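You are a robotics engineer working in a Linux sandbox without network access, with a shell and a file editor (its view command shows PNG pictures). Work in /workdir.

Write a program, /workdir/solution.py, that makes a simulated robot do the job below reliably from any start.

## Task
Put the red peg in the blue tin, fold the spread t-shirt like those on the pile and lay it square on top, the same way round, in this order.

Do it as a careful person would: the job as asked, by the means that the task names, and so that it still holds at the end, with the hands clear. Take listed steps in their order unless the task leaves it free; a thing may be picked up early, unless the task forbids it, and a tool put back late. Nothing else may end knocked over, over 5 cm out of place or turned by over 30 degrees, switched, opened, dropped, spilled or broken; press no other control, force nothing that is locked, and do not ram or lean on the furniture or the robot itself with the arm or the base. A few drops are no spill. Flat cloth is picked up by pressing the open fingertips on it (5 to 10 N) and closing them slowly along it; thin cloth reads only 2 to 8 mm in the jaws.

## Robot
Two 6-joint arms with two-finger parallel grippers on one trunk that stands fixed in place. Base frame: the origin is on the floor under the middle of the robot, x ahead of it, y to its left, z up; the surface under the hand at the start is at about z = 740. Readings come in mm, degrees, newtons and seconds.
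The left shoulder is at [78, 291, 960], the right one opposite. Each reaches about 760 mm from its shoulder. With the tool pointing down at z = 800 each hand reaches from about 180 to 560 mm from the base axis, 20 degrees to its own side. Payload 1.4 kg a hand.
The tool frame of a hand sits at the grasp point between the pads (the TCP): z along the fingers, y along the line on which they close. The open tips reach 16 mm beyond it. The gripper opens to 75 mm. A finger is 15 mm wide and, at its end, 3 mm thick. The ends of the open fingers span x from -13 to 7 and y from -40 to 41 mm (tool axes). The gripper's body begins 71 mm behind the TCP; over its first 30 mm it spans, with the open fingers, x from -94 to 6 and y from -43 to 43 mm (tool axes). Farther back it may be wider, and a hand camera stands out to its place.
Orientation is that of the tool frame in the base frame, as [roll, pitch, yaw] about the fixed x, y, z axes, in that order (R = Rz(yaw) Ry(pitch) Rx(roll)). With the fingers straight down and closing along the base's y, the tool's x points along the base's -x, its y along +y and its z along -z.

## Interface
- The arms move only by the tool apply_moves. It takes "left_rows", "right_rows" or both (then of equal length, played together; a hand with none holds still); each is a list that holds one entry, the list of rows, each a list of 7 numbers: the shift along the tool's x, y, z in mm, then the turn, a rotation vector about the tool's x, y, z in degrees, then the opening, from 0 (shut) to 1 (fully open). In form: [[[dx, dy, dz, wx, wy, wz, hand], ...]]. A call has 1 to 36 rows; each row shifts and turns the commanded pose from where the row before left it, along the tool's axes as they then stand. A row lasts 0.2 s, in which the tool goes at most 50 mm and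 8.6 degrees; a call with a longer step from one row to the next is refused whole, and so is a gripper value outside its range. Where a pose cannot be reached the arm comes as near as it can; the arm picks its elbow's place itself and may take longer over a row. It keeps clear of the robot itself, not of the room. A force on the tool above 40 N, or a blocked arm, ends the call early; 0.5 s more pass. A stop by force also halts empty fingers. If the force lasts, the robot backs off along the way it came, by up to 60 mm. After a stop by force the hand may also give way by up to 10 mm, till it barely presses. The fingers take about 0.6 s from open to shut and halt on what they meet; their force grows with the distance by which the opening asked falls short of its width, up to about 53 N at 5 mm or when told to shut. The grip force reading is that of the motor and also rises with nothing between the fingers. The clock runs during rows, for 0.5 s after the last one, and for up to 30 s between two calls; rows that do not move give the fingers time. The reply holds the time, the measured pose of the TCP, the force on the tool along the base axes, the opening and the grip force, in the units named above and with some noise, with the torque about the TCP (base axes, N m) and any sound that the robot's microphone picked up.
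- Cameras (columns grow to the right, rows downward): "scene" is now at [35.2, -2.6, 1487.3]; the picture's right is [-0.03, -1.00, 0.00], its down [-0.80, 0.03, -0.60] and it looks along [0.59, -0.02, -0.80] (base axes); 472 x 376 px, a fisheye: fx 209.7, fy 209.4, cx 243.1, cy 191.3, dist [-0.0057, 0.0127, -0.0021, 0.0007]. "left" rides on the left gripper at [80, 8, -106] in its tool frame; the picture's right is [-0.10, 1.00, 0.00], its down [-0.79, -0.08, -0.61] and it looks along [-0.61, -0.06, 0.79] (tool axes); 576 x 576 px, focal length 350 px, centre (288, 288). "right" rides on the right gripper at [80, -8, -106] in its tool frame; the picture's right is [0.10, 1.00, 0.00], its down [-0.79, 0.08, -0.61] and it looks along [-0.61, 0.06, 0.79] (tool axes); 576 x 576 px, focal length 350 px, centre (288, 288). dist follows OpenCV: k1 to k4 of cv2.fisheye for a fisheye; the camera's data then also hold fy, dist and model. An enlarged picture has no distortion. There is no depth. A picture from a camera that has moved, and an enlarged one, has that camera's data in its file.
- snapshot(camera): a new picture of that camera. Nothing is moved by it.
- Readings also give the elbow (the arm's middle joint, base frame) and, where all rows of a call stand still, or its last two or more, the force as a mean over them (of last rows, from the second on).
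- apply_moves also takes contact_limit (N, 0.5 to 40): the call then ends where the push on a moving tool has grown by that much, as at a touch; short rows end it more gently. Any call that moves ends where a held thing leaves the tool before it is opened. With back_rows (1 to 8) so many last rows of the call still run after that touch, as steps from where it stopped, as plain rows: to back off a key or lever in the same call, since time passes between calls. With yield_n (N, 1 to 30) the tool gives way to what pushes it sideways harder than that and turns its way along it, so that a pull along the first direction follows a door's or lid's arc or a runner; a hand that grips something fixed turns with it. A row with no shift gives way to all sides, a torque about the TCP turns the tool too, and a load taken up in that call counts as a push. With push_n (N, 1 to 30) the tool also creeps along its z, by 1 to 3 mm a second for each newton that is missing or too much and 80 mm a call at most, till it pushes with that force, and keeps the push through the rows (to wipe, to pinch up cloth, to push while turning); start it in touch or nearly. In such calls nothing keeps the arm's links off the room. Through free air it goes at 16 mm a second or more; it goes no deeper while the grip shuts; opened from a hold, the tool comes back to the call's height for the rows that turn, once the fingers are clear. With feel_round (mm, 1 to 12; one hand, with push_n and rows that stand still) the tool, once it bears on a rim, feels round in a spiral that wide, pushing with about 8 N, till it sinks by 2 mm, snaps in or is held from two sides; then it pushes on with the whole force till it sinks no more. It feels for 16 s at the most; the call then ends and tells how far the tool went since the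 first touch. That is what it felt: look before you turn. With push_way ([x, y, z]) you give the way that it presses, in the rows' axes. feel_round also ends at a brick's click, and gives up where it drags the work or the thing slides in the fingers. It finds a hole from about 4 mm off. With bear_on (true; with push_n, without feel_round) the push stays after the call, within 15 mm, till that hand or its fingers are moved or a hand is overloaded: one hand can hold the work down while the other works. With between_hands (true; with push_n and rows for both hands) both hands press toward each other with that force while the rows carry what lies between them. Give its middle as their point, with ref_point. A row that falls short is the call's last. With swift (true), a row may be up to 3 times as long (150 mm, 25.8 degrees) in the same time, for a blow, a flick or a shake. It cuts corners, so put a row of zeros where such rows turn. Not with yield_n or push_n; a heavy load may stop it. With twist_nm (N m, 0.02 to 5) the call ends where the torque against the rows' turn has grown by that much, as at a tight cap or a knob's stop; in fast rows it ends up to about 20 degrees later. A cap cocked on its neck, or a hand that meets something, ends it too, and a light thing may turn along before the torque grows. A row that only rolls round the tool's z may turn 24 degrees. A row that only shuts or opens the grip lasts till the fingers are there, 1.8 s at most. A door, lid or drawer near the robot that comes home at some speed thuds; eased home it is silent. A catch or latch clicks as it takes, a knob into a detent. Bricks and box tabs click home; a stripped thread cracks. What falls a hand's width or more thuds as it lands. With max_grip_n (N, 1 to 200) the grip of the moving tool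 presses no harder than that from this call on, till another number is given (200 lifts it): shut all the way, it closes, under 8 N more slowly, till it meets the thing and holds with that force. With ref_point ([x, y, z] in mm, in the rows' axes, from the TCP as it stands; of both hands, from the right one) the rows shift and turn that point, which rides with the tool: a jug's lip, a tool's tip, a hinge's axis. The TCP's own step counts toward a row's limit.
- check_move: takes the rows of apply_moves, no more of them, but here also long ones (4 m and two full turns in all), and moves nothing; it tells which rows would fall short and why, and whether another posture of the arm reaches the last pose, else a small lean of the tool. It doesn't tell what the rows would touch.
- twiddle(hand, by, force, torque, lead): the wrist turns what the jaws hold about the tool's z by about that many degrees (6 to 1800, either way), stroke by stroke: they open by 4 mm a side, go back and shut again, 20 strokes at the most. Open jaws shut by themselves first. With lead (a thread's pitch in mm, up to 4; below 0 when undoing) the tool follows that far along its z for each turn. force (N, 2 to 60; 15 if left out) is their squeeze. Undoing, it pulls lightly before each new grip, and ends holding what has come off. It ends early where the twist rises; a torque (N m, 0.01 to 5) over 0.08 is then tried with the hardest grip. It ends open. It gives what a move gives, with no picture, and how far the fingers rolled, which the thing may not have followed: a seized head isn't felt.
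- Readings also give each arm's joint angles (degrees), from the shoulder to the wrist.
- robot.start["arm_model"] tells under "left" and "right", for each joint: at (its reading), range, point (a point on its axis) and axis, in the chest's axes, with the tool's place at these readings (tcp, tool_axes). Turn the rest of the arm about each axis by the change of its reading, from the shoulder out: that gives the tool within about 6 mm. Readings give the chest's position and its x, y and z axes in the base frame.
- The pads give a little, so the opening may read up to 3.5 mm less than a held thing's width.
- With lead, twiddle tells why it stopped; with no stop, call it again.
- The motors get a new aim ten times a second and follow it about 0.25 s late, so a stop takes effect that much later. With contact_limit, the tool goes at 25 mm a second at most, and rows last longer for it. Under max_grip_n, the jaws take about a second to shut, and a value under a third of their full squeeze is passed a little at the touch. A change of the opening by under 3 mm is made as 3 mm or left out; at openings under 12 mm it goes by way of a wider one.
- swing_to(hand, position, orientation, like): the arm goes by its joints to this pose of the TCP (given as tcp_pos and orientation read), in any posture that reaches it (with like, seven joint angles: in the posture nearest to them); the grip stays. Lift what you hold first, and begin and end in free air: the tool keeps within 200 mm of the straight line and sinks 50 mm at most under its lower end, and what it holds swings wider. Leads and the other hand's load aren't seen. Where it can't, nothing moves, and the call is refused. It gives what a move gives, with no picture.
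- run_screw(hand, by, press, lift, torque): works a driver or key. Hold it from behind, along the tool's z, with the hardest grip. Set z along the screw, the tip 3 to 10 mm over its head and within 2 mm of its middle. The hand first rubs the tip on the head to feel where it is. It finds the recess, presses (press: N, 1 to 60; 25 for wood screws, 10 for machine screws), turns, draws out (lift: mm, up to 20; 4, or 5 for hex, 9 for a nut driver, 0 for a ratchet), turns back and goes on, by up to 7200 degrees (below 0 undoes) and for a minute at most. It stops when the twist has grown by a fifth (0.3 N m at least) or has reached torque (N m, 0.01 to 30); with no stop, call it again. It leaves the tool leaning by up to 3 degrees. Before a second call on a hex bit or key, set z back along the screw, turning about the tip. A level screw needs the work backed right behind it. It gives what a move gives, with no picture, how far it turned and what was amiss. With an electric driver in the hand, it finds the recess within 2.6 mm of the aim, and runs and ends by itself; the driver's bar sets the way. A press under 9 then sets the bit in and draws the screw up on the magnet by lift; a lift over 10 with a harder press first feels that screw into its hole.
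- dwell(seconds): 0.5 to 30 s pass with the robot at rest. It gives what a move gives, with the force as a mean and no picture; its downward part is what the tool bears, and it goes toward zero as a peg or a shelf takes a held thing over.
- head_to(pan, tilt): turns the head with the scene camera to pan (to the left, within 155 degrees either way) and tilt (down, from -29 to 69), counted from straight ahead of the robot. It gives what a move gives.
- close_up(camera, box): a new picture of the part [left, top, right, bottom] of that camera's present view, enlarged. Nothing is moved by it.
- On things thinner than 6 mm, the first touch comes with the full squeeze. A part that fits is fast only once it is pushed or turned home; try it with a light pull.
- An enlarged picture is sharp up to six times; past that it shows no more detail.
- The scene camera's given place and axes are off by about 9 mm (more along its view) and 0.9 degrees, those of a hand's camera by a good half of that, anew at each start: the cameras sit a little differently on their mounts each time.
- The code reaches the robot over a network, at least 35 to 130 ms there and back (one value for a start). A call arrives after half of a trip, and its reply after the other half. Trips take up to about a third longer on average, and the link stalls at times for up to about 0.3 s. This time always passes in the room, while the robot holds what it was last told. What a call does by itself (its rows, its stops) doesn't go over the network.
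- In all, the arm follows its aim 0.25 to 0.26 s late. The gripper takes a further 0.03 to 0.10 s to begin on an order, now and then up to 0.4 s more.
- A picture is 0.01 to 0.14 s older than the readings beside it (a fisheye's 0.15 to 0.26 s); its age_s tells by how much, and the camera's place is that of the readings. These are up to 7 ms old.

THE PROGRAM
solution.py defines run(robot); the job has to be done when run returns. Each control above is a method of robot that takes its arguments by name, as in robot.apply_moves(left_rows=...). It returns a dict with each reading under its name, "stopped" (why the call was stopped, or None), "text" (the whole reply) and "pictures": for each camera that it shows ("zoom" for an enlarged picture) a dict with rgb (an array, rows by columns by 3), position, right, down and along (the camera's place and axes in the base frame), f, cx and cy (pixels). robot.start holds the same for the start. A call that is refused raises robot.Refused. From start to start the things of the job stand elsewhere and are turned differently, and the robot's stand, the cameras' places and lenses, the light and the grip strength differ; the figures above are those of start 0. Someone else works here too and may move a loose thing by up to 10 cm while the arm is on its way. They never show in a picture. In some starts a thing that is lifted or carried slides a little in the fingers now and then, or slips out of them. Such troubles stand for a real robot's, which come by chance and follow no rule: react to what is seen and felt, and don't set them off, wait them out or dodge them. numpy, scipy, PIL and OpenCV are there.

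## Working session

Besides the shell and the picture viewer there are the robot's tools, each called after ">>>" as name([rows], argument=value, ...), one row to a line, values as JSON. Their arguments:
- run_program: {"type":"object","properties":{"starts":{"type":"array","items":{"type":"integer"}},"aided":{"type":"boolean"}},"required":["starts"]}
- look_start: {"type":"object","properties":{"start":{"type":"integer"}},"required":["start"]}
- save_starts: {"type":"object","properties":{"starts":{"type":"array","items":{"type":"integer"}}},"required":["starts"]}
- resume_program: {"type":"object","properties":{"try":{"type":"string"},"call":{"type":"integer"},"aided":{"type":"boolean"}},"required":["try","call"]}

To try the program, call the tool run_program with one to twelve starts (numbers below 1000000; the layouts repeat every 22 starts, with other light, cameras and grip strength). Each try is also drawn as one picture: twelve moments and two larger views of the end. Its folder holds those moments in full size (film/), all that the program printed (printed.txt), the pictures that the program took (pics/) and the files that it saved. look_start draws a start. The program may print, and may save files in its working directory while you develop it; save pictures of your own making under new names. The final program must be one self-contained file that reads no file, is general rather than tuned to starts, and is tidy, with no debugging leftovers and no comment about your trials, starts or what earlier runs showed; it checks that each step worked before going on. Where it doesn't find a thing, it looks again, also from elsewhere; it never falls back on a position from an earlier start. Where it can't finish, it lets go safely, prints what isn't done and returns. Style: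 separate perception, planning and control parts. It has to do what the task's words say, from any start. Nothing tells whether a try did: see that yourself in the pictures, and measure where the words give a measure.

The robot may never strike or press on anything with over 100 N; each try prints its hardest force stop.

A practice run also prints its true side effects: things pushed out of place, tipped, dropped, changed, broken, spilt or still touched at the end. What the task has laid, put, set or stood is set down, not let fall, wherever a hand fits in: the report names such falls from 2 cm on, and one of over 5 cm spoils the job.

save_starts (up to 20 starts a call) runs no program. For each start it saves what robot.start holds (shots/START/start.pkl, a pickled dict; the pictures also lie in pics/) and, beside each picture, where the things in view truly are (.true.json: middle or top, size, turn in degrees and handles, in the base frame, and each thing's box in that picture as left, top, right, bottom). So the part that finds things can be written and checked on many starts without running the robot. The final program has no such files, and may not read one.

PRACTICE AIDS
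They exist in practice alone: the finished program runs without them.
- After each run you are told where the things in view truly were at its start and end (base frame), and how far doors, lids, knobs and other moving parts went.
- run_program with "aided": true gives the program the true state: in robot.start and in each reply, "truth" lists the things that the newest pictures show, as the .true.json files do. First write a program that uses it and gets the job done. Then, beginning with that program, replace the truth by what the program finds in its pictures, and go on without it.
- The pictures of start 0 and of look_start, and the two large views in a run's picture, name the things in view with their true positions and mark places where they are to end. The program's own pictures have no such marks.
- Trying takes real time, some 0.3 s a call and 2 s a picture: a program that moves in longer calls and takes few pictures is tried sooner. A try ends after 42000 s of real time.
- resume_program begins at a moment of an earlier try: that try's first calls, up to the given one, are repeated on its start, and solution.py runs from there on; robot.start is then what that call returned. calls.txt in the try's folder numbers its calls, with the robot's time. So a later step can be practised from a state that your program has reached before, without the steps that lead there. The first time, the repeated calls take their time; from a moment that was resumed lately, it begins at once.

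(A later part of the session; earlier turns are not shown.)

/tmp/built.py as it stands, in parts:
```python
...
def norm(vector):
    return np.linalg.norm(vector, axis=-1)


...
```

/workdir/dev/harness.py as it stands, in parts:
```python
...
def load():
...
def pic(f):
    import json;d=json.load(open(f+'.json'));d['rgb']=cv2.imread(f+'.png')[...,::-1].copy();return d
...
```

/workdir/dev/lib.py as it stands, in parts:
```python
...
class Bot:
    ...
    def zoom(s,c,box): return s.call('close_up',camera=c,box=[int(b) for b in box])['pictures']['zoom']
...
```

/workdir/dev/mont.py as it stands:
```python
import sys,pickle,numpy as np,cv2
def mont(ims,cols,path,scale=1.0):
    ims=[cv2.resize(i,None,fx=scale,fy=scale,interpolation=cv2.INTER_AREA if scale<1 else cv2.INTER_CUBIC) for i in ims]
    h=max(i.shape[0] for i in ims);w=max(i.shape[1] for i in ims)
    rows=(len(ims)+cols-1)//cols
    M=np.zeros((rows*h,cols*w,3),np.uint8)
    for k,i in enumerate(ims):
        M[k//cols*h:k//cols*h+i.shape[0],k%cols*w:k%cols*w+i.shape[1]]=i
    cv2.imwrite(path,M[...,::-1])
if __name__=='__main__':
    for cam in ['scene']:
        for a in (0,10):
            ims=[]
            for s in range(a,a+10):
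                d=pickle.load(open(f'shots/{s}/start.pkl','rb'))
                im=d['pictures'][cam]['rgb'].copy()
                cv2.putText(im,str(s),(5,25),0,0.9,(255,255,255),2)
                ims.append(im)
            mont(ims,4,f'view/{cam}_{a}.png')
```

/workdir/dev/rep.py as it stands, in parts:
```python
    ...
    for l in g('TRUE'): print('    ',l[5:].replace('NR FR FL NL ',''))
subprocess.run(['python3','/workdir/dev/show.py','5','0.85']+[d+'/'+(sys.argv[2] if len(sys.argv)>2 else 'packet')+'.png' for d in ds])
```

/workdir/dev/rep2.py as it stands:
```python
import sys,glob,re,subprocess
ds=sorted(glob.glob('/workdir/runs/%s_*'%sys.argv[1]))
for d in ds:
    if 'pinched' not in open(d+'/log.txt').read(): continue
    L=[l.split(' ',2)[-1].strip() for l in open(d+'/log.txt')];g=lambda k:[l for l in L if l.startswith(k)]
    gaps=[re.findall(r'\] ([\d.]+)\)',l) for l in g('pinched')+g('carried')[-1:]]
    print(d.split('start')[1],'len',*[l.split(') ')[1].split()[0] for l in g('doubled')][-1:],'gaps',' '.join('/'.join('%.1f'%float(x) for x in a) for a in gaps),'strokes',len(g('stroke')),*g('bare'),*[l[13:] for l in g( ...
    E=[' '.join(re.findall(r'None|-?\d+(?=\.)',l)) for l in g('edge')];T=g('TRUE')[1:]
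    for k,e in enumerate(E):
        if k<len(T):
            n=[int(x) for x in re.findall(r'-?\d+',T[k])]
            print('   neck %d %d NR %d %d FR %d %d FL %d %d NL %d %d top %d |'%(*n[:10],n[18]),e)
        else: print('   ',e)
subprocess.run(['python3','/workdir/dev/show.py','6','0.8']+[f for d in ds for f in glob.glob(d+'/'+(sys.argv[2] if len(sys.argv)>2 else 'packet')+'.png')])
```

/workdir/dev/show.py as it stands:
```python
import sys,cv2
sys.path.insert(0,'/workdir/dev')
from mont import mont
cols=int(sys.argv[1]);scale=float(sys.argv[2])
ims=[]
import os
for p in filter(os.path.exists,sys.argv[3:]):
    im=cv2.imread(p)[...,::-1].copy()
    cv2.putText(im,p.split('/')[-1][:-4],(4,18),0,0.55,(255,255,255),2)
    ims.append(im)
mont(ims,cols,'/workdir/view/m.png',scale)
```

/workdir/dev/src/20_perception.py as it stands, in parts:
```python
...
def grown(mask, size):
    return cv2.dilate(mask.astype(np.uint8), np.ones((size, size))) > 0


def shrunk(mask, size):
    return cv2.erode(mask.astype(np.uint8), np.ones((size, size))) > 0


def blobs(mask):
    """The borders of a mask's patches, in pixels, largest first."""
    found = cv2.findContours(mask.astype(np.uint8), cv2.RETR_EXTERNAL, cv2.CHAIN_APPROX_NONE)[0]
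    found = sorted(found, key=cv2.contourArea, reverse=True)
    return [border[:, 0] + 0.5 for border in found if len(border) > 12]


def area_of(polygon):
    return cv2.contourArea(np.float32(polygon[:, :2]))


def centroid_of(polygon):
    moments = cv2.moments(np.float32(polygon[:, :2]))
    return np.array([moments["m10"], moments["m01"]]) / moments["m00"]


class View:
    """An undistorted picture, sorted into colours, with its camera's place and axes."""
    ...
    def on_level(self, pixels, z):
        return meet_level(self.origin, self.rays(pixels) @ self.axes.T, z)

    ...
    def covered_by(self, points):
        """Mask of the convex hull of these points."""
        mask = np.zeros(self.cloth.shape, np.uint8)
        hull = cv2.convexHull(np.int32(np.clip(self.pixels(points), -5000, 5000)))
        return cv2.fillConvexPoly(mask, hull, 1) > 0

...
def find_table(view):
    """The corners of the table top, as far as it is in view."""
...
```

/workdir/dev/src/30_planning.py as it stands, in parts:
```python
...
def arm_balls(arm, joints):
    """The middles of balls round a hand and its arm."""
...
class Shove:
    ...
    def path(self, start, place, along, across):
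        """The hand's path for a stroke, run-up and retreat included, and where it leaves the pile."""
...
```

```bash
cd /workdir; python3 - <<'E'
p='/workdir/dev/rep2.py';s=open(p).read()
s=s.replace("for d in ds:\n","for d in ds:\n    if 'pinched' not in open(d+'/log.txt').read(): continue\n").replace("[d+'/'+(sys.argv[2] if len(sys.argv)>2 else 'packet')+'.png' for d in ds]","[f for d in ds for f in glob.glob(d+'/'+(sys.argv[2] if len(sys.argv)>2 else 'packet')+'.png')]")
open(p,'w').write(s)
E
python3 dev/rep2.py 028 packet
```

```text
354 len 228.9 gaps 3.9/3.2 4.3/6.9 3.6/6.6 strokes 6 bare 88.0 off [ 5.9 -8.2] -3.5 30.2
   neck 99 -8 NR -124 -67 FR 95 -86 FL 112 42 NL -117 74 top 828 | 5 10 14 13 19 21
   neck 103 -6 NR -106 -84 FR 97 -86 FL 92 88 NL -99 97 top 827 | -2 5 10 13 17 19
   neck 102 -13 NR -115 -71 FR 95 -93 FL 94 85 NL -100 97 top 820 | 2 6 10 15 18 19
356 len 230.1 gaps 2.4/3.0 6.2/6.5 3.8/4.3 strokes 6 bare 89.0 off [ 1.5 -1.8] -2.50 39.4
   neck 95 -6 NR -92 -85 FR 92 -96 FL 109 40 NL -115 77 top 831 | -1 0 5 11 14 18
   neck 102 -1 NR -92 -85 FR 96 -92 FL 99 78 NL -101 97 top 833 | -1 1 5 8 12 16
   neck 98 -7 NR -91 -85 FR 93 -98 FL 90 91 NL -99 98 top 825 | 0 2 7 12 16 20
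357 len gaps 2.1/3.3 2.1/3.3 strokes 0 TROUBLE fold_half a move ended early: right hand out of reach, approached as far as the ar TROUBLE fold_half a shirt's print is not to be seen TROUBLE fold_half a shirt's print is not to be seen Traceback (most recent call last):
360 len 229.4 gaps 2.7/3.6 6.6/6.4 3.8/6.3 strokes 6 bare 89.0 off [18.  -4.8] -1.00 26.2
   neck 107 -6 NR -112 -49 FR 99 -104 FL 115 43 NL -103 80 top 832 | -2 0 8 21 25 27
   neck 114 1 NR -94 -65 FR 104 -98 FL 102 93 NL -87 96 top 830 | -2 -1 1 17 22 26
   neck 113 0 NR -87 -70 FR 107 -99 FL 95 105 NL -88 100 top 826 | -1 1 4 20 26 29
363 len 232.2 gaps 2.4/2.9 6.8/6.4 3.4/6.2 strokes 7 bare 89.0 off [ 5.9 -8.3] -3.0 33.6
   neck 99 -12 NR -120 -69 FR 96 -94 FL 113 40 NL -112 82 top 836 | 11 15 17 15 15 16
   neck 103 -7 NR -117 -65 FR 99 -88 FL 93 91 NL -106 95 top 837 | 5 10 11 11 11 11
   neck 102 -10 NR -115 -70 FR 100 -91 FL 95 87 NL -107 93 top 826 | 7 12 13 13 14 14
364 len 232.0 gaps 3.0/3.2 7.7/7.4 3.4/4.5 strokes 8 bare 90.0 off [13.6 -1.8] -0.50 31.4
   neck 100 -4 NR -79 -104 FR 89 -103 FL 114 46 NL -112 77 top 828 | 13 40 47 23 24 26
   neck 99 -6 NR -78 -98 FR 92 -95 FL 114 43 NL -111 76 top 828 | 11 31 39 22 23 23
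   neck 102 -1 NR -91 -79 FR 100 -92 FL 116 50 NL -111 70 top 826 | 5 24 30 16 16 17
   neck 112 3 NR -86 -68 FR 104 -87 FL 96 98 NL -102 89 top 827 | -3 15 22 8 10 11
   neck 111 -1 NR -67 -89 FR 104 -91 FL 99 97 NL -103 88 top 820 | -1 18 24 11 13 14
366 len 231.2 gaps 2.7/3.0 6.5/7.2 4.2/7.2 strokes 6 bare 89.0 off [18.7 -3.5] 1.00 24.5
   neck 105 2 NR -98 -86 FR 104 -97 FL 111 52 NL -114 75 top 842 | 11 17 18 20 21 21
   neck 114 8 NR -98 -86 FR 107 -93 FL 92 99 NL -101 92 top 834 | 11 17 18 17 19 20
   neck 116 6 NR -94 -89 FR 108 -93 FL 94 102 NL -98 96 top 827 | 11 19 21 19 23 24
367 len 229.3 gaps 2.9/2.9 6.4/7.0 5.7/6.8 strokes 8 bare 89.0 off [12.8  5. ] -5.5 20.9
   neck 100 -3 NR -116 -72 FR 89 -103 FL 117 46 NL -108 84 top 833 | 15 24 25 25 26 27
   neck 110 -3 NR -108 -79 FR 91 -101 FL 103 93 NL -91 104 top 828 | 8 17 20 22 23 25
   neck 109 -2 NR -108 -79 FR 90 -101 FL 103 95 NL -90 106 top 816 | 11 21 24 22 25 26
368 len 230.3 gaps 3.1/3.1 8.2/7.0 5.1/7.0 strokes 7 bare 87.0 off [5.  3.6] -6.0 22.4
   neck 93 -12 NR -114 -77 FR 87 -100 FL 110 38 NL -112 81 top 828 | 5 16 21 25 27 28
   neck 102 -5 NR -114 -79 FR 81 -104 FL 94 92 NL -102 97 top 828 | 3 6 16 22 24 25
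   neck 102 -7 NR -114 -80 FR 82 -104 FL 95 92 NL -102 97 top 818 | 2 5 15 23 24 25
369 len 237.2 gaps 2.6/2.6 6.6/6.3 7.9/5.3 4.6/5.0 strokes 4 bare 90.0 bare 89.0 off [ 22.4 -29.3] 7.0 36.4 TROUBLE fold_sides rehearsed TROUBLE return_pile a shirt's print is not to be seen TROUBLE return_pile a shirt's print is not to be seen TROUBLE return_pile a shirt's print is not to be seen Traceback (most recent call last):
   neck 54 151 NR 171 166 FR 227 319 FL -132 349 NL -145 225 top 772 | -2 5 15 26 29 30
   neck 111 -15 NR -101 -61 FR 122 -101 FL 111 37 NL -113 76 top 838 | -2 0 11 22 25 26
   neck 118 -13 NR -101 -47 FR 122 -103 FL 108 68 NL -93 86 top 822 | -1 1 13 23 26 27
375 len 226.0 gaps 2.7/3.1 7.0/7.0 6.2/7.0 strokes 6 bare 88.0 off [6.1 4. ] -3.0 29.1
   neck 89 -14 NR -119 -47 FR 79 -103 FL 87 69 NL -113 83 top 832 | -1 2 8 15 19 22
   neck 97 -7 NR -99 -67 FR 82 -94 FL 95 93 NL -96 108 top 831 | -1 0 1 9 13 15
   neck 96 -6 NR -96 -70 FR 83 -95 FL 94 94 NL -98 108 top 832 | -1 0 1 10 14 17
```

View /workdir/view/m.png

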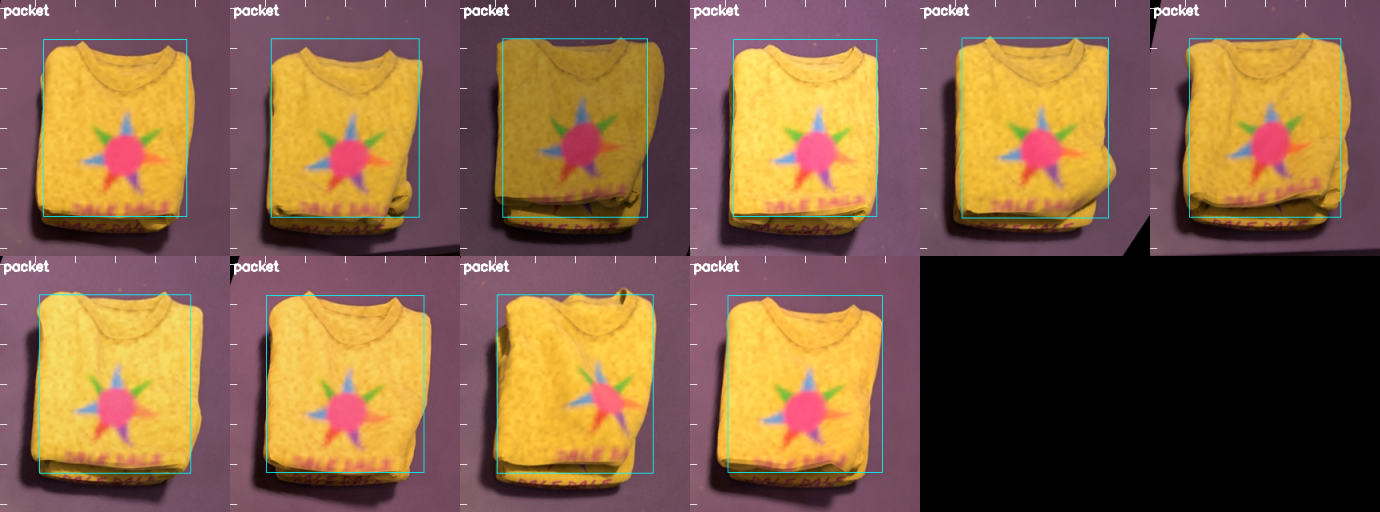

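```bash
cd /workdir; ls runs/028_start365/pics; python3 dev/show.py 3 0.8 runs/028_start365/pics/002_scene.png runs/028_start365/pics/00[3-9]_zoom.png
```

```text
000_left.json
000_left.png
000_right.json
000_right.png
000_scene.json
000_scene.png
002_scene.json
002_scene.png
005_zoom.json
005_zoom.png
006_zoom.json
006_zoom.png
007_left.json
007_left.png
```

View /workdir/view/m.png

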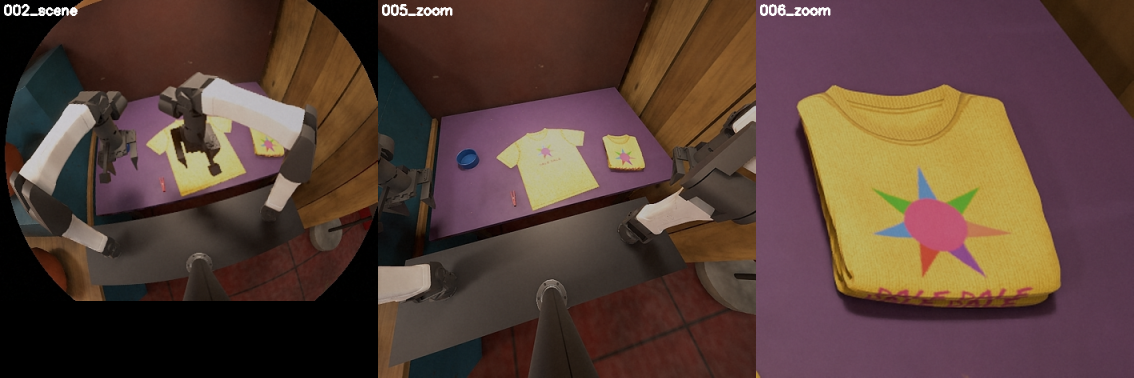

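```bash
cd /workdir; cat > dev/t10.py <<'E'
import sys;sys.path.insert(0,'/workdir/dev')
from harness import *
m=load();p=pic('/workdir/runs/028_start365/pics/005_zoom');v=m.View(p);t=m.find_table(v)
print(t)
for b in m.blobs(m.grown(m.shrunk(v.cloth & v.covered_by(np.r_[t, t + 25 * m.UP, t - [25, 0, 0]]),3),3)): print(m.area_of(v.on_level(b,742))**.5,m.centroid_of(b))
o=p['rgb'].copy();o2=np.zeros_like(o);o2[v.cloth]=(255,255,0);o2[v.table]=(150,0,200);o2[v.covered_by(t)]//=2
cv2.imwrite('/workdir/view/m.png',cv2.resize(np.hstack([o,o2])[...,::-1],None,fx=1.3,fy=1.3))
print(p['rgb'][230,215],p['rgb'][175,315],p['rgb'].shape)
E
python3 dev/t10.py
```

```text
[[ 996.5 -796.4  740. ]
 [ 965.5 -799.8  740. ]
 [ 335.3 -791.7  740. ]
 [ 325.4 -789.2  740. ]
 [ 286.9 -760.5  740. ]
 [ 271.5 -744.3  740. ]
 [ 260.4 -731.4  740. ]
 [ 253.5 -721.7  740. ]
 [ 250.6 -714.9  740. ]
 [ 248.7 -704.3  740. ]
 [ 246.5 -643.2  740. ]
 [ 245.6 -479.8  740. ]
 [ 248.8  130.1  740. ]
 [ 249.7  261.2  740. ]
 [ 250.   287.3  740. ]
 [ 256.4  408.4  740. ]
 [ 262.9  409.   740. ]
 [ 323.6  411.2  740. ]
 [ 461.8  412.5  740. ]
 [ 911.4  407.1  740. ]
 [ 961.3  405.4  740. ]
 [ 990.4  402.2  740. ]
 [ 995.6  392.7  740. ]
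 [ 998.   373.2  740. ]
 [1001.3  238.   740. ]
 [1002.9   -3.9  740. ]
 [1005.8 -723.6  740. ]
 [1005.6 -762.2  740. ]]
185.18826221199186 [228.3 236.5]
201.5865687962313 [307.3 191.8]
93.84747114401921 [169.7 197.1]
23.563250654818546 [340.  235.1]
16.48247242322101 [356.5 230.5]
20.89374844391487 [208.7 165.4]
[189 186 130] [190 180 106] (472, 472, 3)
```

View /workdir/view/m.png

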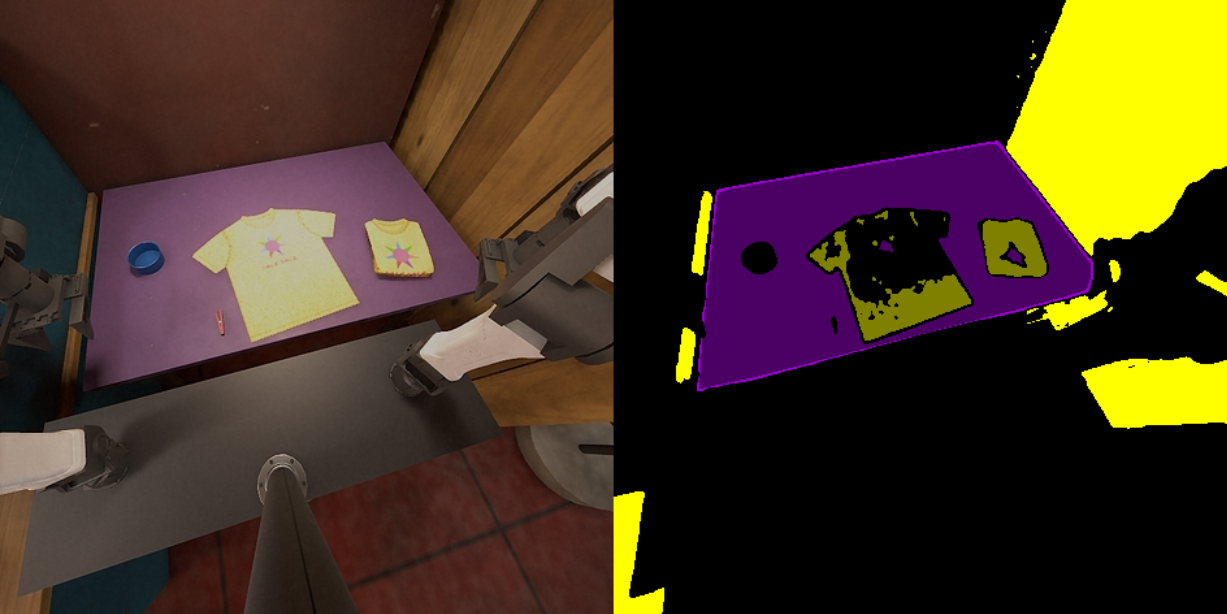

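>>> save_starts(starts=[1000,1001,1002,1003,1004,1005,1006,1007,1008,1009,1010,1011,1012,1013,1014,1015,1016,1017,1018,1019])

```text
shots/1000: start.pkl, pics/000_scene.true.json, pics/000_right.true.json, pics/000_left.true.json
shots/1001: start.pkl, pics/000_scene.true.json, pics/000_right.true.json, pics/000_left.true.json
shots/1002: start.pkl, pics/000_scene.true.json, pics/000_right.true.json, pics/000_left.true.json
shots/1003: start.pkl, pics/000_scene.true.json, pics/000_right.true.json, pics/000_left.true.json
shots/1004: start.pkl, pics/000_scene.true.json, pics/000_right.true.json, pics/000_left.true.json
shots/1005: start.pkl, pics/000_scene.true.json, pics/000_right.true.json, pics/000_left.true.json
shots/1006: start.pkl, pics/000_scene.true.json, pics/000_right.true.json, pics/000_left.true.json
shots/1007: start.pkl, pics/000_scene.true.json, pics/000_right.true.json, pics/000_left.true.json
shots/1008: start.pkl, pics/000_scene.true.json, pics/000_right.true.json, pics/000_left.true.json
shots/1009: start.pkl, pics/000_scene.true.json, pics/000_right.true.json, pics/000_left.true.json
shots/1010: start.pkl, pics/000_scene.true.json, pics/000_right.true.json, pics/000_left.true.json
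shots/1011: start.pkl, pics/000_scene.true.json, pics/000_right.true.json, pics/000_left.true.json
shots/1012: start.pkl, pics/000_scene.true.json, pics/000_right.true.json, pics/000_left.true.json
shots/1013: start.pkl, pics/000_scene.true.json, pics/000_right.true.json, pics/000_left.true.json
shots/1014: start.pkl, pics/000_scene.true.json, pics/000_right.true.json, pics/000_left.true.json
shots/1015: start.pkl, pics/000_scene.true.json, pics/000_right.true.json, pics/000_left.true.json
shots/1016: start.pkl, pics/000_scene.true.json, pics/000_right.true.json, pics/000_left.true.json
shots/1017: start.pkl, pics/000_scene.true.json, pics/000_right.true.json, pics/000_left.true.json
shots/1018: start.pkl, pics/000_scene.true.json, pics/000_right.true.json, pics/000_left.true.json
shots/1019: start.pkl, pics/000_scene.true.json, pics/000_right.true.json, pics/000_left.true.json
```

>>> save_starts(starts=[1020,1021,1022,1023,1024,1025,1026,1027,1028,1029,1030,1031,1032,1033,1034,1035,1036,1037,1038,1039])

```text
shots/1020: start.pkl, pics/000_scene.true.json, pics/000_right.true.json, pics/000_left.true.json
shots/1021: start.pkl, pics/000_scene.true.json, pics/000_right.true.json, pics/000_left.true.json
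shots/1022: start.pkl, pics/000_scene.true.json, pics/000_right.true.json, pics/000_left.true.json
shots/1023: start.pkl, pics/000_scene.true.json, pics/000_right.true.json, pics/000_left.true.json
shots/1024: start.pkl, pics/000_scene.true.json, pics/000_right.true.json, pics/000_left.true.json
shots/1025: start.pkl, pics/000_scene.true.json, pics/000_right.true.json, pics/000_left.true.json
shots/1026: start.pkl, pics/000_scene.true.json, pics/000_right.true.json, pics/000_left.true.json
shots/1027: start.pkl, pics/000_scene.true.json, pics/000_right.true.json, pics/000_left.true.json
shots/1028: start.pkl, pics/000_scene.true.json, pics/000_right.true.json, pics/000_left.true.json
shots/1029: start.pkl, pics/000_scene.true.json, pics/000_right.true.json, pics/000_left.true.json
shots/1030: start.pkl, pics/000_scene.true.json, pics/000_right.true.json, pics/000_left.true.json
shots/1031: start.pkl, pics/000_scene.true.json, pics/000_right.true.json, pics/000_left.true.json
shots/1032: start.pkl, pics/000_scene.true.json, pics/000_right.true.json, pics/000_left.true.json
shots/1033: start.pkl, pics/000_scene.true.json, pics/000_right.true.json, pics/000_left.true.json
shots/1034: start.pkl, pics/000_scene.true.json, pics/000_right.true.json, pics/000_left.true.json
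shots/1035: start.pkl, pics/000_scene.true.json, pics/000_right.true.json, pics/000_left.true.json
shots/1036: start.pkl, pics/000_scene.true.json, pics/000_right.true.json, pics/000_left.true.json
shots/1037: start.pkl, pics/000_scene.true.json, pics/000_right.true.json, pics/000_left.true.json
shots/1038: start.pkl, pics/000_scene.true.json, pics/000_right.true.json, pics/000_left.true.json
shots/1039: start.pkl, pics/000_scene.true.json, pics/000_right.true.json, pics/000_left.true.json
```

>>> save_starts(starts=[1040,1041,1042,1043,1044,1045,1046,1047,1048,1049,1050,1051,1052,1053,1054,1055,1056,1057,1058,1059])

```text
shots/1040: start.pkl, pics/000_scene.true.json, pics/000_right.true.json, pics/000_left.true.json
shots/1041: start.pkl, pics/000_scene.true.json, pics/000_right.true.json, pics/000_left.true.json
shots/1042: start.pkl, pics/000_scene.true.json, pics/000_right.true.json, pics/000_left.true.json
shots/1043: start.pkl, pics/000_scene.true.json, pics/000_right.true.json, pics/000_left.true.json
shots/1044: start.pkl, pics/000_scene.true.json, pics/000_right.true.json, pics/000_left.true.json
shots/1045: start.pkl, pics/000_scene.true.json, pics/000_right.true.json, pics/000_left.true.json
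shots/1046: start.pkl, pics/000_scene.true.json, pics/000_right.true.json, pics/000_left.true.json
shots/1047: start.pkl, pics/000_scene.true.json, pics/000_right.true.json, pics/000_left.true.json
shots/1048: start.pkl, pics/000_scene.true.json, pics/000_right.true.json, pics/000_left.true.json
shots/1049: start.pkl, pics/000_scene.true.json, pics/000_right.true.json, pics/000_left.true.json
shots/1050: start.pkl, pics/000_scene.true.json, pics/000_right.true.json, pics/000_left.true.json
shots/1051: start.pkl, pics/000_scene.true.json, pics/000_right.true.json, pics/000_left.true.json
shots/1052: start.pkl, pics/000_scene.true.json, pics/000_right.true.json, pics/000_left.true.json
shots/1053: start.pkl, pics/000_scene.true.json, pics/000_right.true.json, pics/000_left.true.json
shots/1054: start.pkl, pics/000_scene.true.json, pics/000_right.true.json, pics/000_left.true.json
shots/1055: start.pkl, pics/000_scene.true.json, pics/000_right.true.json, pics/000_left.true.json
shots/1056: start.pkl, pics/000_scene.true.json, pics/000_right.true.json, pics/000_left.true.json
shots/1057: start.pkl, pics/000_scene.true.json, pics/000_right.true.json, pics/000_left.true.json
shots/1058: start.pkl, pics/000_scene.true.json, pics/000_right.true.json, pics/000_left.true.json
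shots/1059: start.pkl, pics/000_scene.true.json, pics/000_right.true.json, pics/000_left.true.json
```

```bash
cd /workdir; ls shots | wc -l; ls shots/1000 shots/1000/pics; cat shots/1000/pics/000_scene.true.json | head -c 1500; cat > dev/t10.py <<'E'
import sys;sys.path.insert(0,'/workdir/dev')
from harness import *
m=load()
for d in sorted(glob.glob('/workdir/runs/02[6-8]_*')):
    p=pic(sorted(glob.glob(d+'/pics/*zoom.png'))[0][:-4]);v=m.View(p);t=m.find_table(v)
    r,g,b=cv2.split(cv2.GaussianBlur(np.float32(p['rgb']),(0,0),1.));hull=v.covered_by(t)
    tg=np.median(g[v.table&hull]);c=m.shrunk(hull&(g>1.4*tg)&(g>b),5);y=(g-b)/(g+b+20);w=np.percentile(g,99.8)
    print(d[-3:],'table',[int(np.median(x[v.table&hull])) for x in (r,g,b)],'cloth',[int(np.median(x[c])) for x in (r,g,b)],'white',int(w),'yellow %.2f %.2f'%tuple(np.percentile(y[c],[5,50])),'kept %.2f'%v.cloth[c].mean(),'tableness %.2f %.2f'%tuple(np.percentile(-y[m.shrunk(hull&~m.grown(c|v.blue|v.red,11),5)],[5,50])))
E
python3 dev/t10.py
```

```text
80
shots/1000:
pics
start.pkl

shots/1000/pics:
000_left.json
000_left.png
000_left.true.json
000_right.json
000_right.png
000_right.true.json
000_scene.json
000_scene.png
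000_scene.true.json
{"time_s": 0.0, "things": [{"name": "red peg", "centre": [503.0, 110.0, 748.0], "size": [72.0, 18.0, 16.0], "yaw": -48.0, "tilt": 0, "foot_top_z": [740.0, 756.0], "box": [196, 215, 206, 228]}, {"name": "yellow t-shirt", "centre": [551.0, -139.0, 742.0], "corners": [[639.0, 124.0, 743.0], [303.0, 2.0, 742.0], [338.0, -329.0, 742.0], [692.0, -378.0, 743.0]], "top_z": 748.0, "own_corners": [[303.0, 2.0, 742.0], [338.0, -329.0, 742.0], [692.0, -378.0, 743.0], [639.0, 124.0, 743.0]], "lies_open": 1.0, "neck": [753.0, -118.0, 742.0], "box": [194, 172, 311, 264]}, {"name": "blue tin", "centre": [481.0, 226.0, 763.0], "size": [100.0, 100.0, 45.0], "yaw": -96.0, "tilt": 0, "foot_top_z": [740.0, 785.0], "box": [168, 233, 183, 242]}, {"name": "folded yellow t-shirt", "centre": [472.0, -480.0, 771.0], "size": [189.0, 229.0, 21.0], "yaw": -75.0, "tilt": 0, "foot_top_z": [761.0, 782.0], "box": [306, 190, 337, 236]}, {"name": "folded yellow t-shirt", "centre": [486.0, -479.0, 750.0], "size": [189.0, 229.0, 21.0], "yaw": -77.0, "tilt": 0, "foot_top_z": [738.0, 762.0], "box": [306, 201, 333, 236]}]}308 table [146, 97, 124] cloth [254, 250, 150] white 254 yellow 0.15 0.24 kept 1.00 tableness 0.07 0.11
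310 table [167, 111, 147] cloth [254, 254, 198] white 254 yellow 0.07 0.12 kept 1.00 tableness 0.09 0.13
312 table [169, 118, 155] cloth [252, 254, 217] white 254 yellow 0.04 0.08 kept 1.00 tableness 0.08 0.13
313 table [140, 91, 122] cloth [253, 241, 138] white 253 yellow 0.18 0.26 kept 1.00 tableness 0.09 0.13
315 table [131, 85, 110] cloth [253, 228, 112] white 244 yellow 0.25 0.32 kept 1.00 tableness 0.08 0.11
318 table [150, 104, 139] cloth [240, 241, 188] white 243 yellow 0.07 0.12 kept 0.96 tableness 0.09 0.14
320 table [134, 92, 124] cloth [253, 244, 132] white 254 yellow 0.19 0.28 kept 1.00 tableness 0.10 0.14
322 table [167, 113, 150] cloth [254, 253, 201] white 254 yellow 0.05 0.11 kept 1.00 tableness 0.09 0.13
323 table [170, 102, 123] cloth [254, 239, 171] white 240 yellow 0.11 0.15 kept 0.98 tableness 0.04 0.08
324 table [136, 92, 120] cloth [250, 238, 136] white 248 yellow 0.18 0.26 kept 1.00 tableness 0.09 0.12
326 table [136, 94, 126] cloth [253, 249, 140] white 254 yellow 0.18 0.26 kept 1.00 tableness 0.10 0.13
327 table [145, 98, 129] cloth [245, 242, 167] white 245 yellow 0.10 0.17 kept 0.99 tableness 0.08 0.13
330 table [137, 96, 131] cloth [252, 251, 152] white 254 yellow 0.15 0.23 kept 1.00 tableness 0.11 0.14
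331 table [142, 92, 120] cloth [243, 232, 149] white 237 yellow 0.13 0.21 kept 0.99 tableness 0.08 0.12
333 table [135, 84, 111] cloth [253, 224, 115] white 239 yellow 0.24 0.30 kept 1.00 tableness 0.09 0.12
335 table [136, 90, 122] cloth [251, 236, 136] white 247 yellow 0.18 0.26 kept 1.00 tableness 0.09 0.14
336 table [122, 84, 115] cloth [245, 230, 121] white 240 yellow 0.23 0.29 kept 1.00 tableness 0.10 0.14
337 table [136, 90, 122] cloth [239, 231, 143] white 240 yellow 0.16 0.22 kept 0.99 tableness 0.10 0.14
339 table [136, 90, 120] cloth [253, 243, 137] white 253 yellow 0.20 0.26 kept 1.00 tableness 0.07 0.13
341 table [144, 96, 123] cloth [248, 245, 167] white 250 yellow 0.12 0.18 kept 0.99 tableness 0.07 0.11
343 table [141, 89, 115] cloth [254, 235, 134] white 247 yellow 0.19 0.26 kept 1.00 tableness 0.09 0.12
345 table [180, 124, 166] cloth [254, 254, 229] white 254 yellow 0.01 0.05 kept 0.81 tableness 0.09 0.14
350 table [126, 83, 110] cloth [241, 225, 123] white 237 yellow 0.21 0.28 kept 1.00 tableness 0.08 0.13
351 table [151, 99, 126] cloth [253, 251, 145] white 254 yellow 0.16 0.25 kept 1.00 tableness 0.08 0.11
354 table [137, 90, 117] cloth [252, 238, 135] white 249 yellow 0.19 0.26 kept 1.00 tableness 0.09 0.12
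356 table [133, 89, 118] cloth [245, 237, 142] white 247 yellow 0.16 0.24 kept 1.00 tableness 0.09 0.13
357 table [164, 109, 145] cloth [254, 254, 195] white 254 yellow 0.07 0.13 kept 1.00 tableness 0.09 0.13
360 table [94, 62, 85] cloth [175, 168, 102] white 174 yellow 0.15 0.23 kept 0.96 tableness 0.10 0.14
363 table [163, 112, 152] cloth [254, 254, 212] white 254 yellow 0.04 0.08 kept 1.00 tableness 0.09 0.14
364 table [134, 92, 121] cloth [253, 243, 133] white 254 yellow 0.20 0.28 kept 1.00 tableness 0.09 0.13
365 table [115, 77, 103] cloth [189, 185, 135] white 187 yellow 0.08 0.15 kept 0.47 tableness 0.08 0.13
366 table [134, 89, 120] cloth [244, 235, 146] white 243 yellow 0.15 0.22 kept 1.00 tableness 0.09 0.14
367 table [155, 106, 140] cloth [246, 250, 197] white 252 yellow 0.07 0.11 kept 1.00 tableness 0.09 0.13
368 table [150, 96, 126] cloth [247, 236, 162] white 239 yellow 0.11 0.18 kept 0.98 tableness 0.09 0.12
369 table [149, 100, 127] cloth [254, 253, 163] white 254 yellow 0.14 0.20 kept 1.00 tableness 0.07 0.11
375 table [154, 99, 131] cloth [254, 253, 156] white 254 yellow 0.13 0.22 kept 1.00 tableness 0.09 0.13
```

```bash
cd /workdir; cat > dev/t10.py <<'E'
import sys;sys.path.insert(0,'/workdir/dev')
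from harness import *
m=load()
for d in ['027_start345','028_start360','028_start363','026_start312','026_start318','026_start323','028_start367']:
    out=[]
    for f in sorted(glob.glob('/workdir/runs/'+d+'/pics/*.png'))[4:]:
        p=pic(f[:-4]);v=m.View(p);r,g,b=cv2.split(cv2.GaussianBlur(np.float32(p['rgb']),(0,0),1.))
        if v.table.mean()<.02 or v.cloth.mean()<.01: continue
        c=m.shrunk(m.grown(v.cloth,9),13)&(g>1.5*np.median(g[v.table]))&(r>.9*g)&(g>b)
        if c.sum()<100: continue
        y=((g-b)/(g+b+20))[c];out.append((round(float(np.percentile(y,10)),2),os.path.basename(f)[:5]))
    print(d,len(out),sorted(out)[:9])
for d in sorted(glob.glob('/workdir/runs/02[78]_*')):
    f=glob.glob(d+'/ck_pegtotin*')
    if not f: continue
    j=pickle.load(open(f[0],'rb'));T=np.loadtxt(d+'/track.txt');L=[l for l in open(d+'/log.txt') if ' carried ' in l];t=float(L[2].split()[0][2:])
    ts=sorted(set(T[T[:,1]>=t-.01,1]))[:3];out=[]
    for t in ts:
        B=[m.arm_balls(j.arms[h],T[(T[:,0]==(h=='left'))&(T[:,1]<=t)][-1][8:14]) for h in m.HANDS];rad=np.r_[m.HAND_BALLS[:,3],m.LINK_RADII]
        G=m.norm(B[0][:,None]-B[1])-rad[:,None]-rad;out.append((round(G.min()),*np.unravel_index(G.argmin(),G.shape),*B[1][0].round()))
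    print(d[-3:],out[0],out[2])
E
python3 dev/t10.py; grep -n "t=18[6-9]\|t=19\|t=20" runs/028_start357/calls.log | cut -c1-250
```

```text
027_start345 79 [(0.02, '005_z'), (0.03, '007_l'), (0.03, '260_s'), (0.03, '282_s'), (0.05, '116_l'), (0.05, '202_s'), (0.05, '222_s'), (0.06, '054_r'), (0.06, '124_l')]
028_start360 71 [(0.03, '007_l'), (0.15, '096_r'), (0.15, '251_r'), (0.16, '059_r'), (0.17, '005_z'), (0.17, '222_s'), (0.18, '054_r'), (0.18, '128_l'), (0.18, '246_s')]
028_start363 72 [(0.02, '007_l'), (0.02, '124_l'), (0.02, '126_l'), (0.02, '134_l'), (0.03, '029_l'), (0.03, '115_l'), (0.04, '243_s'), (0.05, '005_z'), (0.05, '208_s')]
026_start312 77 [(0.02, '007_l'), (0.02, '058_r'), (0.02, '098_r'), (0.03, '116_l'), (0.03, '124_l'), (0.03, '126_l'), (0.04, '005_z'), (0.04, '053_r'), (0.05, '249_r')]
026_start318 70 [(0.07, '005_z'), (0.08, '220_s'), (0.1, '187_s'), (0.11, '160_s'), (0.12, '115_l'), (0.14, '029_l'), (0.14, '032_l'), (0.14, '132_l'), (0.15, '022_l')]
026_start323 78 [(0.02, '133_l'), (0.04, '127_l'), (0.05, '011_l'), (0.05, '039_l'), (0.07, '115_l'), (0.08, '053_r'), (0.09, '007_l'), (0.09, '025_l'), (0.11, '005_z')]
028_start367 72 [(0.02, '115_l'), (0.02, '125_l'), (0.02, '134_l'), (0.03, '011_l'), (0.03, '127_l'), (0.07, '005_z'), (0.07, '053_r'), (0.08, '047_l'), (0.08, '247_s')]
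330 (52, 11, 8, 197.0, 109.0, 876.0) (48, 10, 6, 197.0, 121.0, 935.0)
331 (39, 9, 6, 216.0, 97.0, 861.0) (29, 10, 6, 210.0, 111.0, 920.0)
333 (34, 9, 6, 216.0, 105.0, 868.0) (25, 9, 6, 216.0, 119.0, 928.0)
335 (39, 9, 6, 220.0, 97.0, 875.0) (34, 9, 6, 220.0, 110.0, 935.0)
336 (45, 11, 8, 202.0, 109.0, 858.0) (35, 10, 6, 196.0, 119.0, 917.0)
337 (52, 10, 8, 217.0, 106.0, 864.0) (48, 9, 6, 213.0, 119.0, 924.0)
339 (51, 10, 6, 208.0, 128.0, 867.0) (38, 10, 6, 202.0, 139.0, 930.0)
341 (35, 11, 8, 211.0, 53.0, 847.0) (36, 11, 8, 203.0, 70.0, 905.0)
343 (39, 9, 6, 222.0, 106.0, 874.0) (35, 9, 6, 222.0, 116.0, 934.0)
345 (42, 11, 8, 217.0, 101.0, 856.0) (37, 10, 6, 214.0, 117.0, 914.0)
350 (52, 9, 6, 217.0, 99.0, 874.0) (46, 9, 6, 216.0, 109.0, 935.0)
351 (44, 9, 6, 223.0, 74.0, 882.0) (37, 9, 6, 228.0, 86.0, 941.0)
354 (37, 10, 8, 208.0, 81.0, 874.0) (35, 10, 8, 207.0, 94.0, 934.0)
356 (46, 11, 6, 219.0, 69.0, 856.0) (36, 11, 6, 213.0, 82.0, 916.0)
357 (34, 9, 6, 225.0, 92.0, 886.0) (72, 4, 6, 224.0, 94.0, 885.0)
360 (39, 11, 6, 221.0, 95.0, 858.0) (27, 11, 6, 213.0, 107.0, 919.0)
363 (35, 10, 8, 218.0, 30.0, 877.0) (32, 10, 8, 222.0, 46.0, 938.0)
364 (58, 11, 8, 214.0, 40.0, 875.0) (55, 11, 8, 214.0, 53.0, 933.0)
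366 (51, 11, 6, 207.0, 77.0, 866.0) (34, 11, 6, 206.0, 94.0, 926.0)
367 (51, 11, 8, 209.0, 65.0, 856.0) (36, 11, 6, 204.0, 81.0, 918.0)
368 (32, 10, 8, 216.0, 59.0, 881.0) (29, 10, 8, 220.0, 73.0, 940.0)
369 (53, 11, 6, 202.0, 53.0, 853.0) (39, 11, 6, 196.0, 71.0, 914.0)
375 (35, 10, 8, 217.0, 38.0, 880.0) (38, 10, 8, 219.0, 50.0, 938.0)
129:apply_moves t=186.6 dt=2.9 real=32 rows=[12, 12] left joints allow a turn about the tool's z of: [10.0, -220.0] | right joints allow a turn about the tool's z of: [60.0, -180.0]
130:apply_moves t=188.0 dt=1.4 real=15 rows=[3, 3] left joints allow a turn about the tool's z of: [10.0, -230.0] | right joints allow a turn about the tool's z of: [60.0, -180.0]
131:apply_moves t=189.2 dt=1.2 real=12 rows=[3, 3] right hand out of reach, approached as far as the arm can: row 3 (row 3: the arm would meet the other arm; short by 11.0 mm and 0.0 degrees) | left joints allow a turn about the tool's z of: [10.0, -
132:apply_moves t=190.3 dt=1.1 real=1 rows=[3] left joints allow a turn about the tool's z of: [10.0, -230.0]
133:apply_moves t=191.7 dt=1.4 real=1 rows=[4] right joints allow a turn about the tool's z of: [60.0, -10.0]
134:apply_moves t=195.7 dt=4.0 real=2 rows=[17] left joints allow a turn about the tool's z of: [110.0, -140.0]
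135:swing_to t=196.4 dt=0.7 real=1 rows=[] 
136:apply_moves t=202.4 dt=6.0 real=4 rows=[27] right joints allow a turn about the tool's z of: [170.0, -80.0]
137:swing_to t=203.2 dt=0.8 real=0 rows=[] 
138:close_up t=203.2 dt=0.0 real=1 rows=[] 4.04 times; it has an f, cx and cy of its own
139:close_up t=203.2 dt=0.0 real=1 rows=[] 2.87 times; it has an f, cx and cy of its own
140:apply_moves t=204.5 dt=1.3 real=1 rows=[2] left joints allow a turn about the tool's z of: [110.0, -130.0]
141:swing_to t=205.2 dt=0.7 real=1 rows=[] 
142:apply_moves t=206.3 dt=1.1 real=1 rows=[2] right joints allow a turn about the tool's z of: [160.0, -90.0]
143:swing_to t=207.1 dt=0.8 real=1 rows=[] 
144:close_up t=207.1 dt=0.0 real=1 rows=[] 4.04 times; it has an f, cx and cy of its own
145:close_up t=207.1 dt=0.0 real=1 rows=[] 2.87 times; it has an f, cx and cy of its own
146:apply_moves t=208.3 dt=1.2 real=1 rows=[2] left joints allow a turn about the tool's z of: [110.0, -130.0]
147:swing_to t=209.1 dt=0.8 real=0 rows=[] 
```

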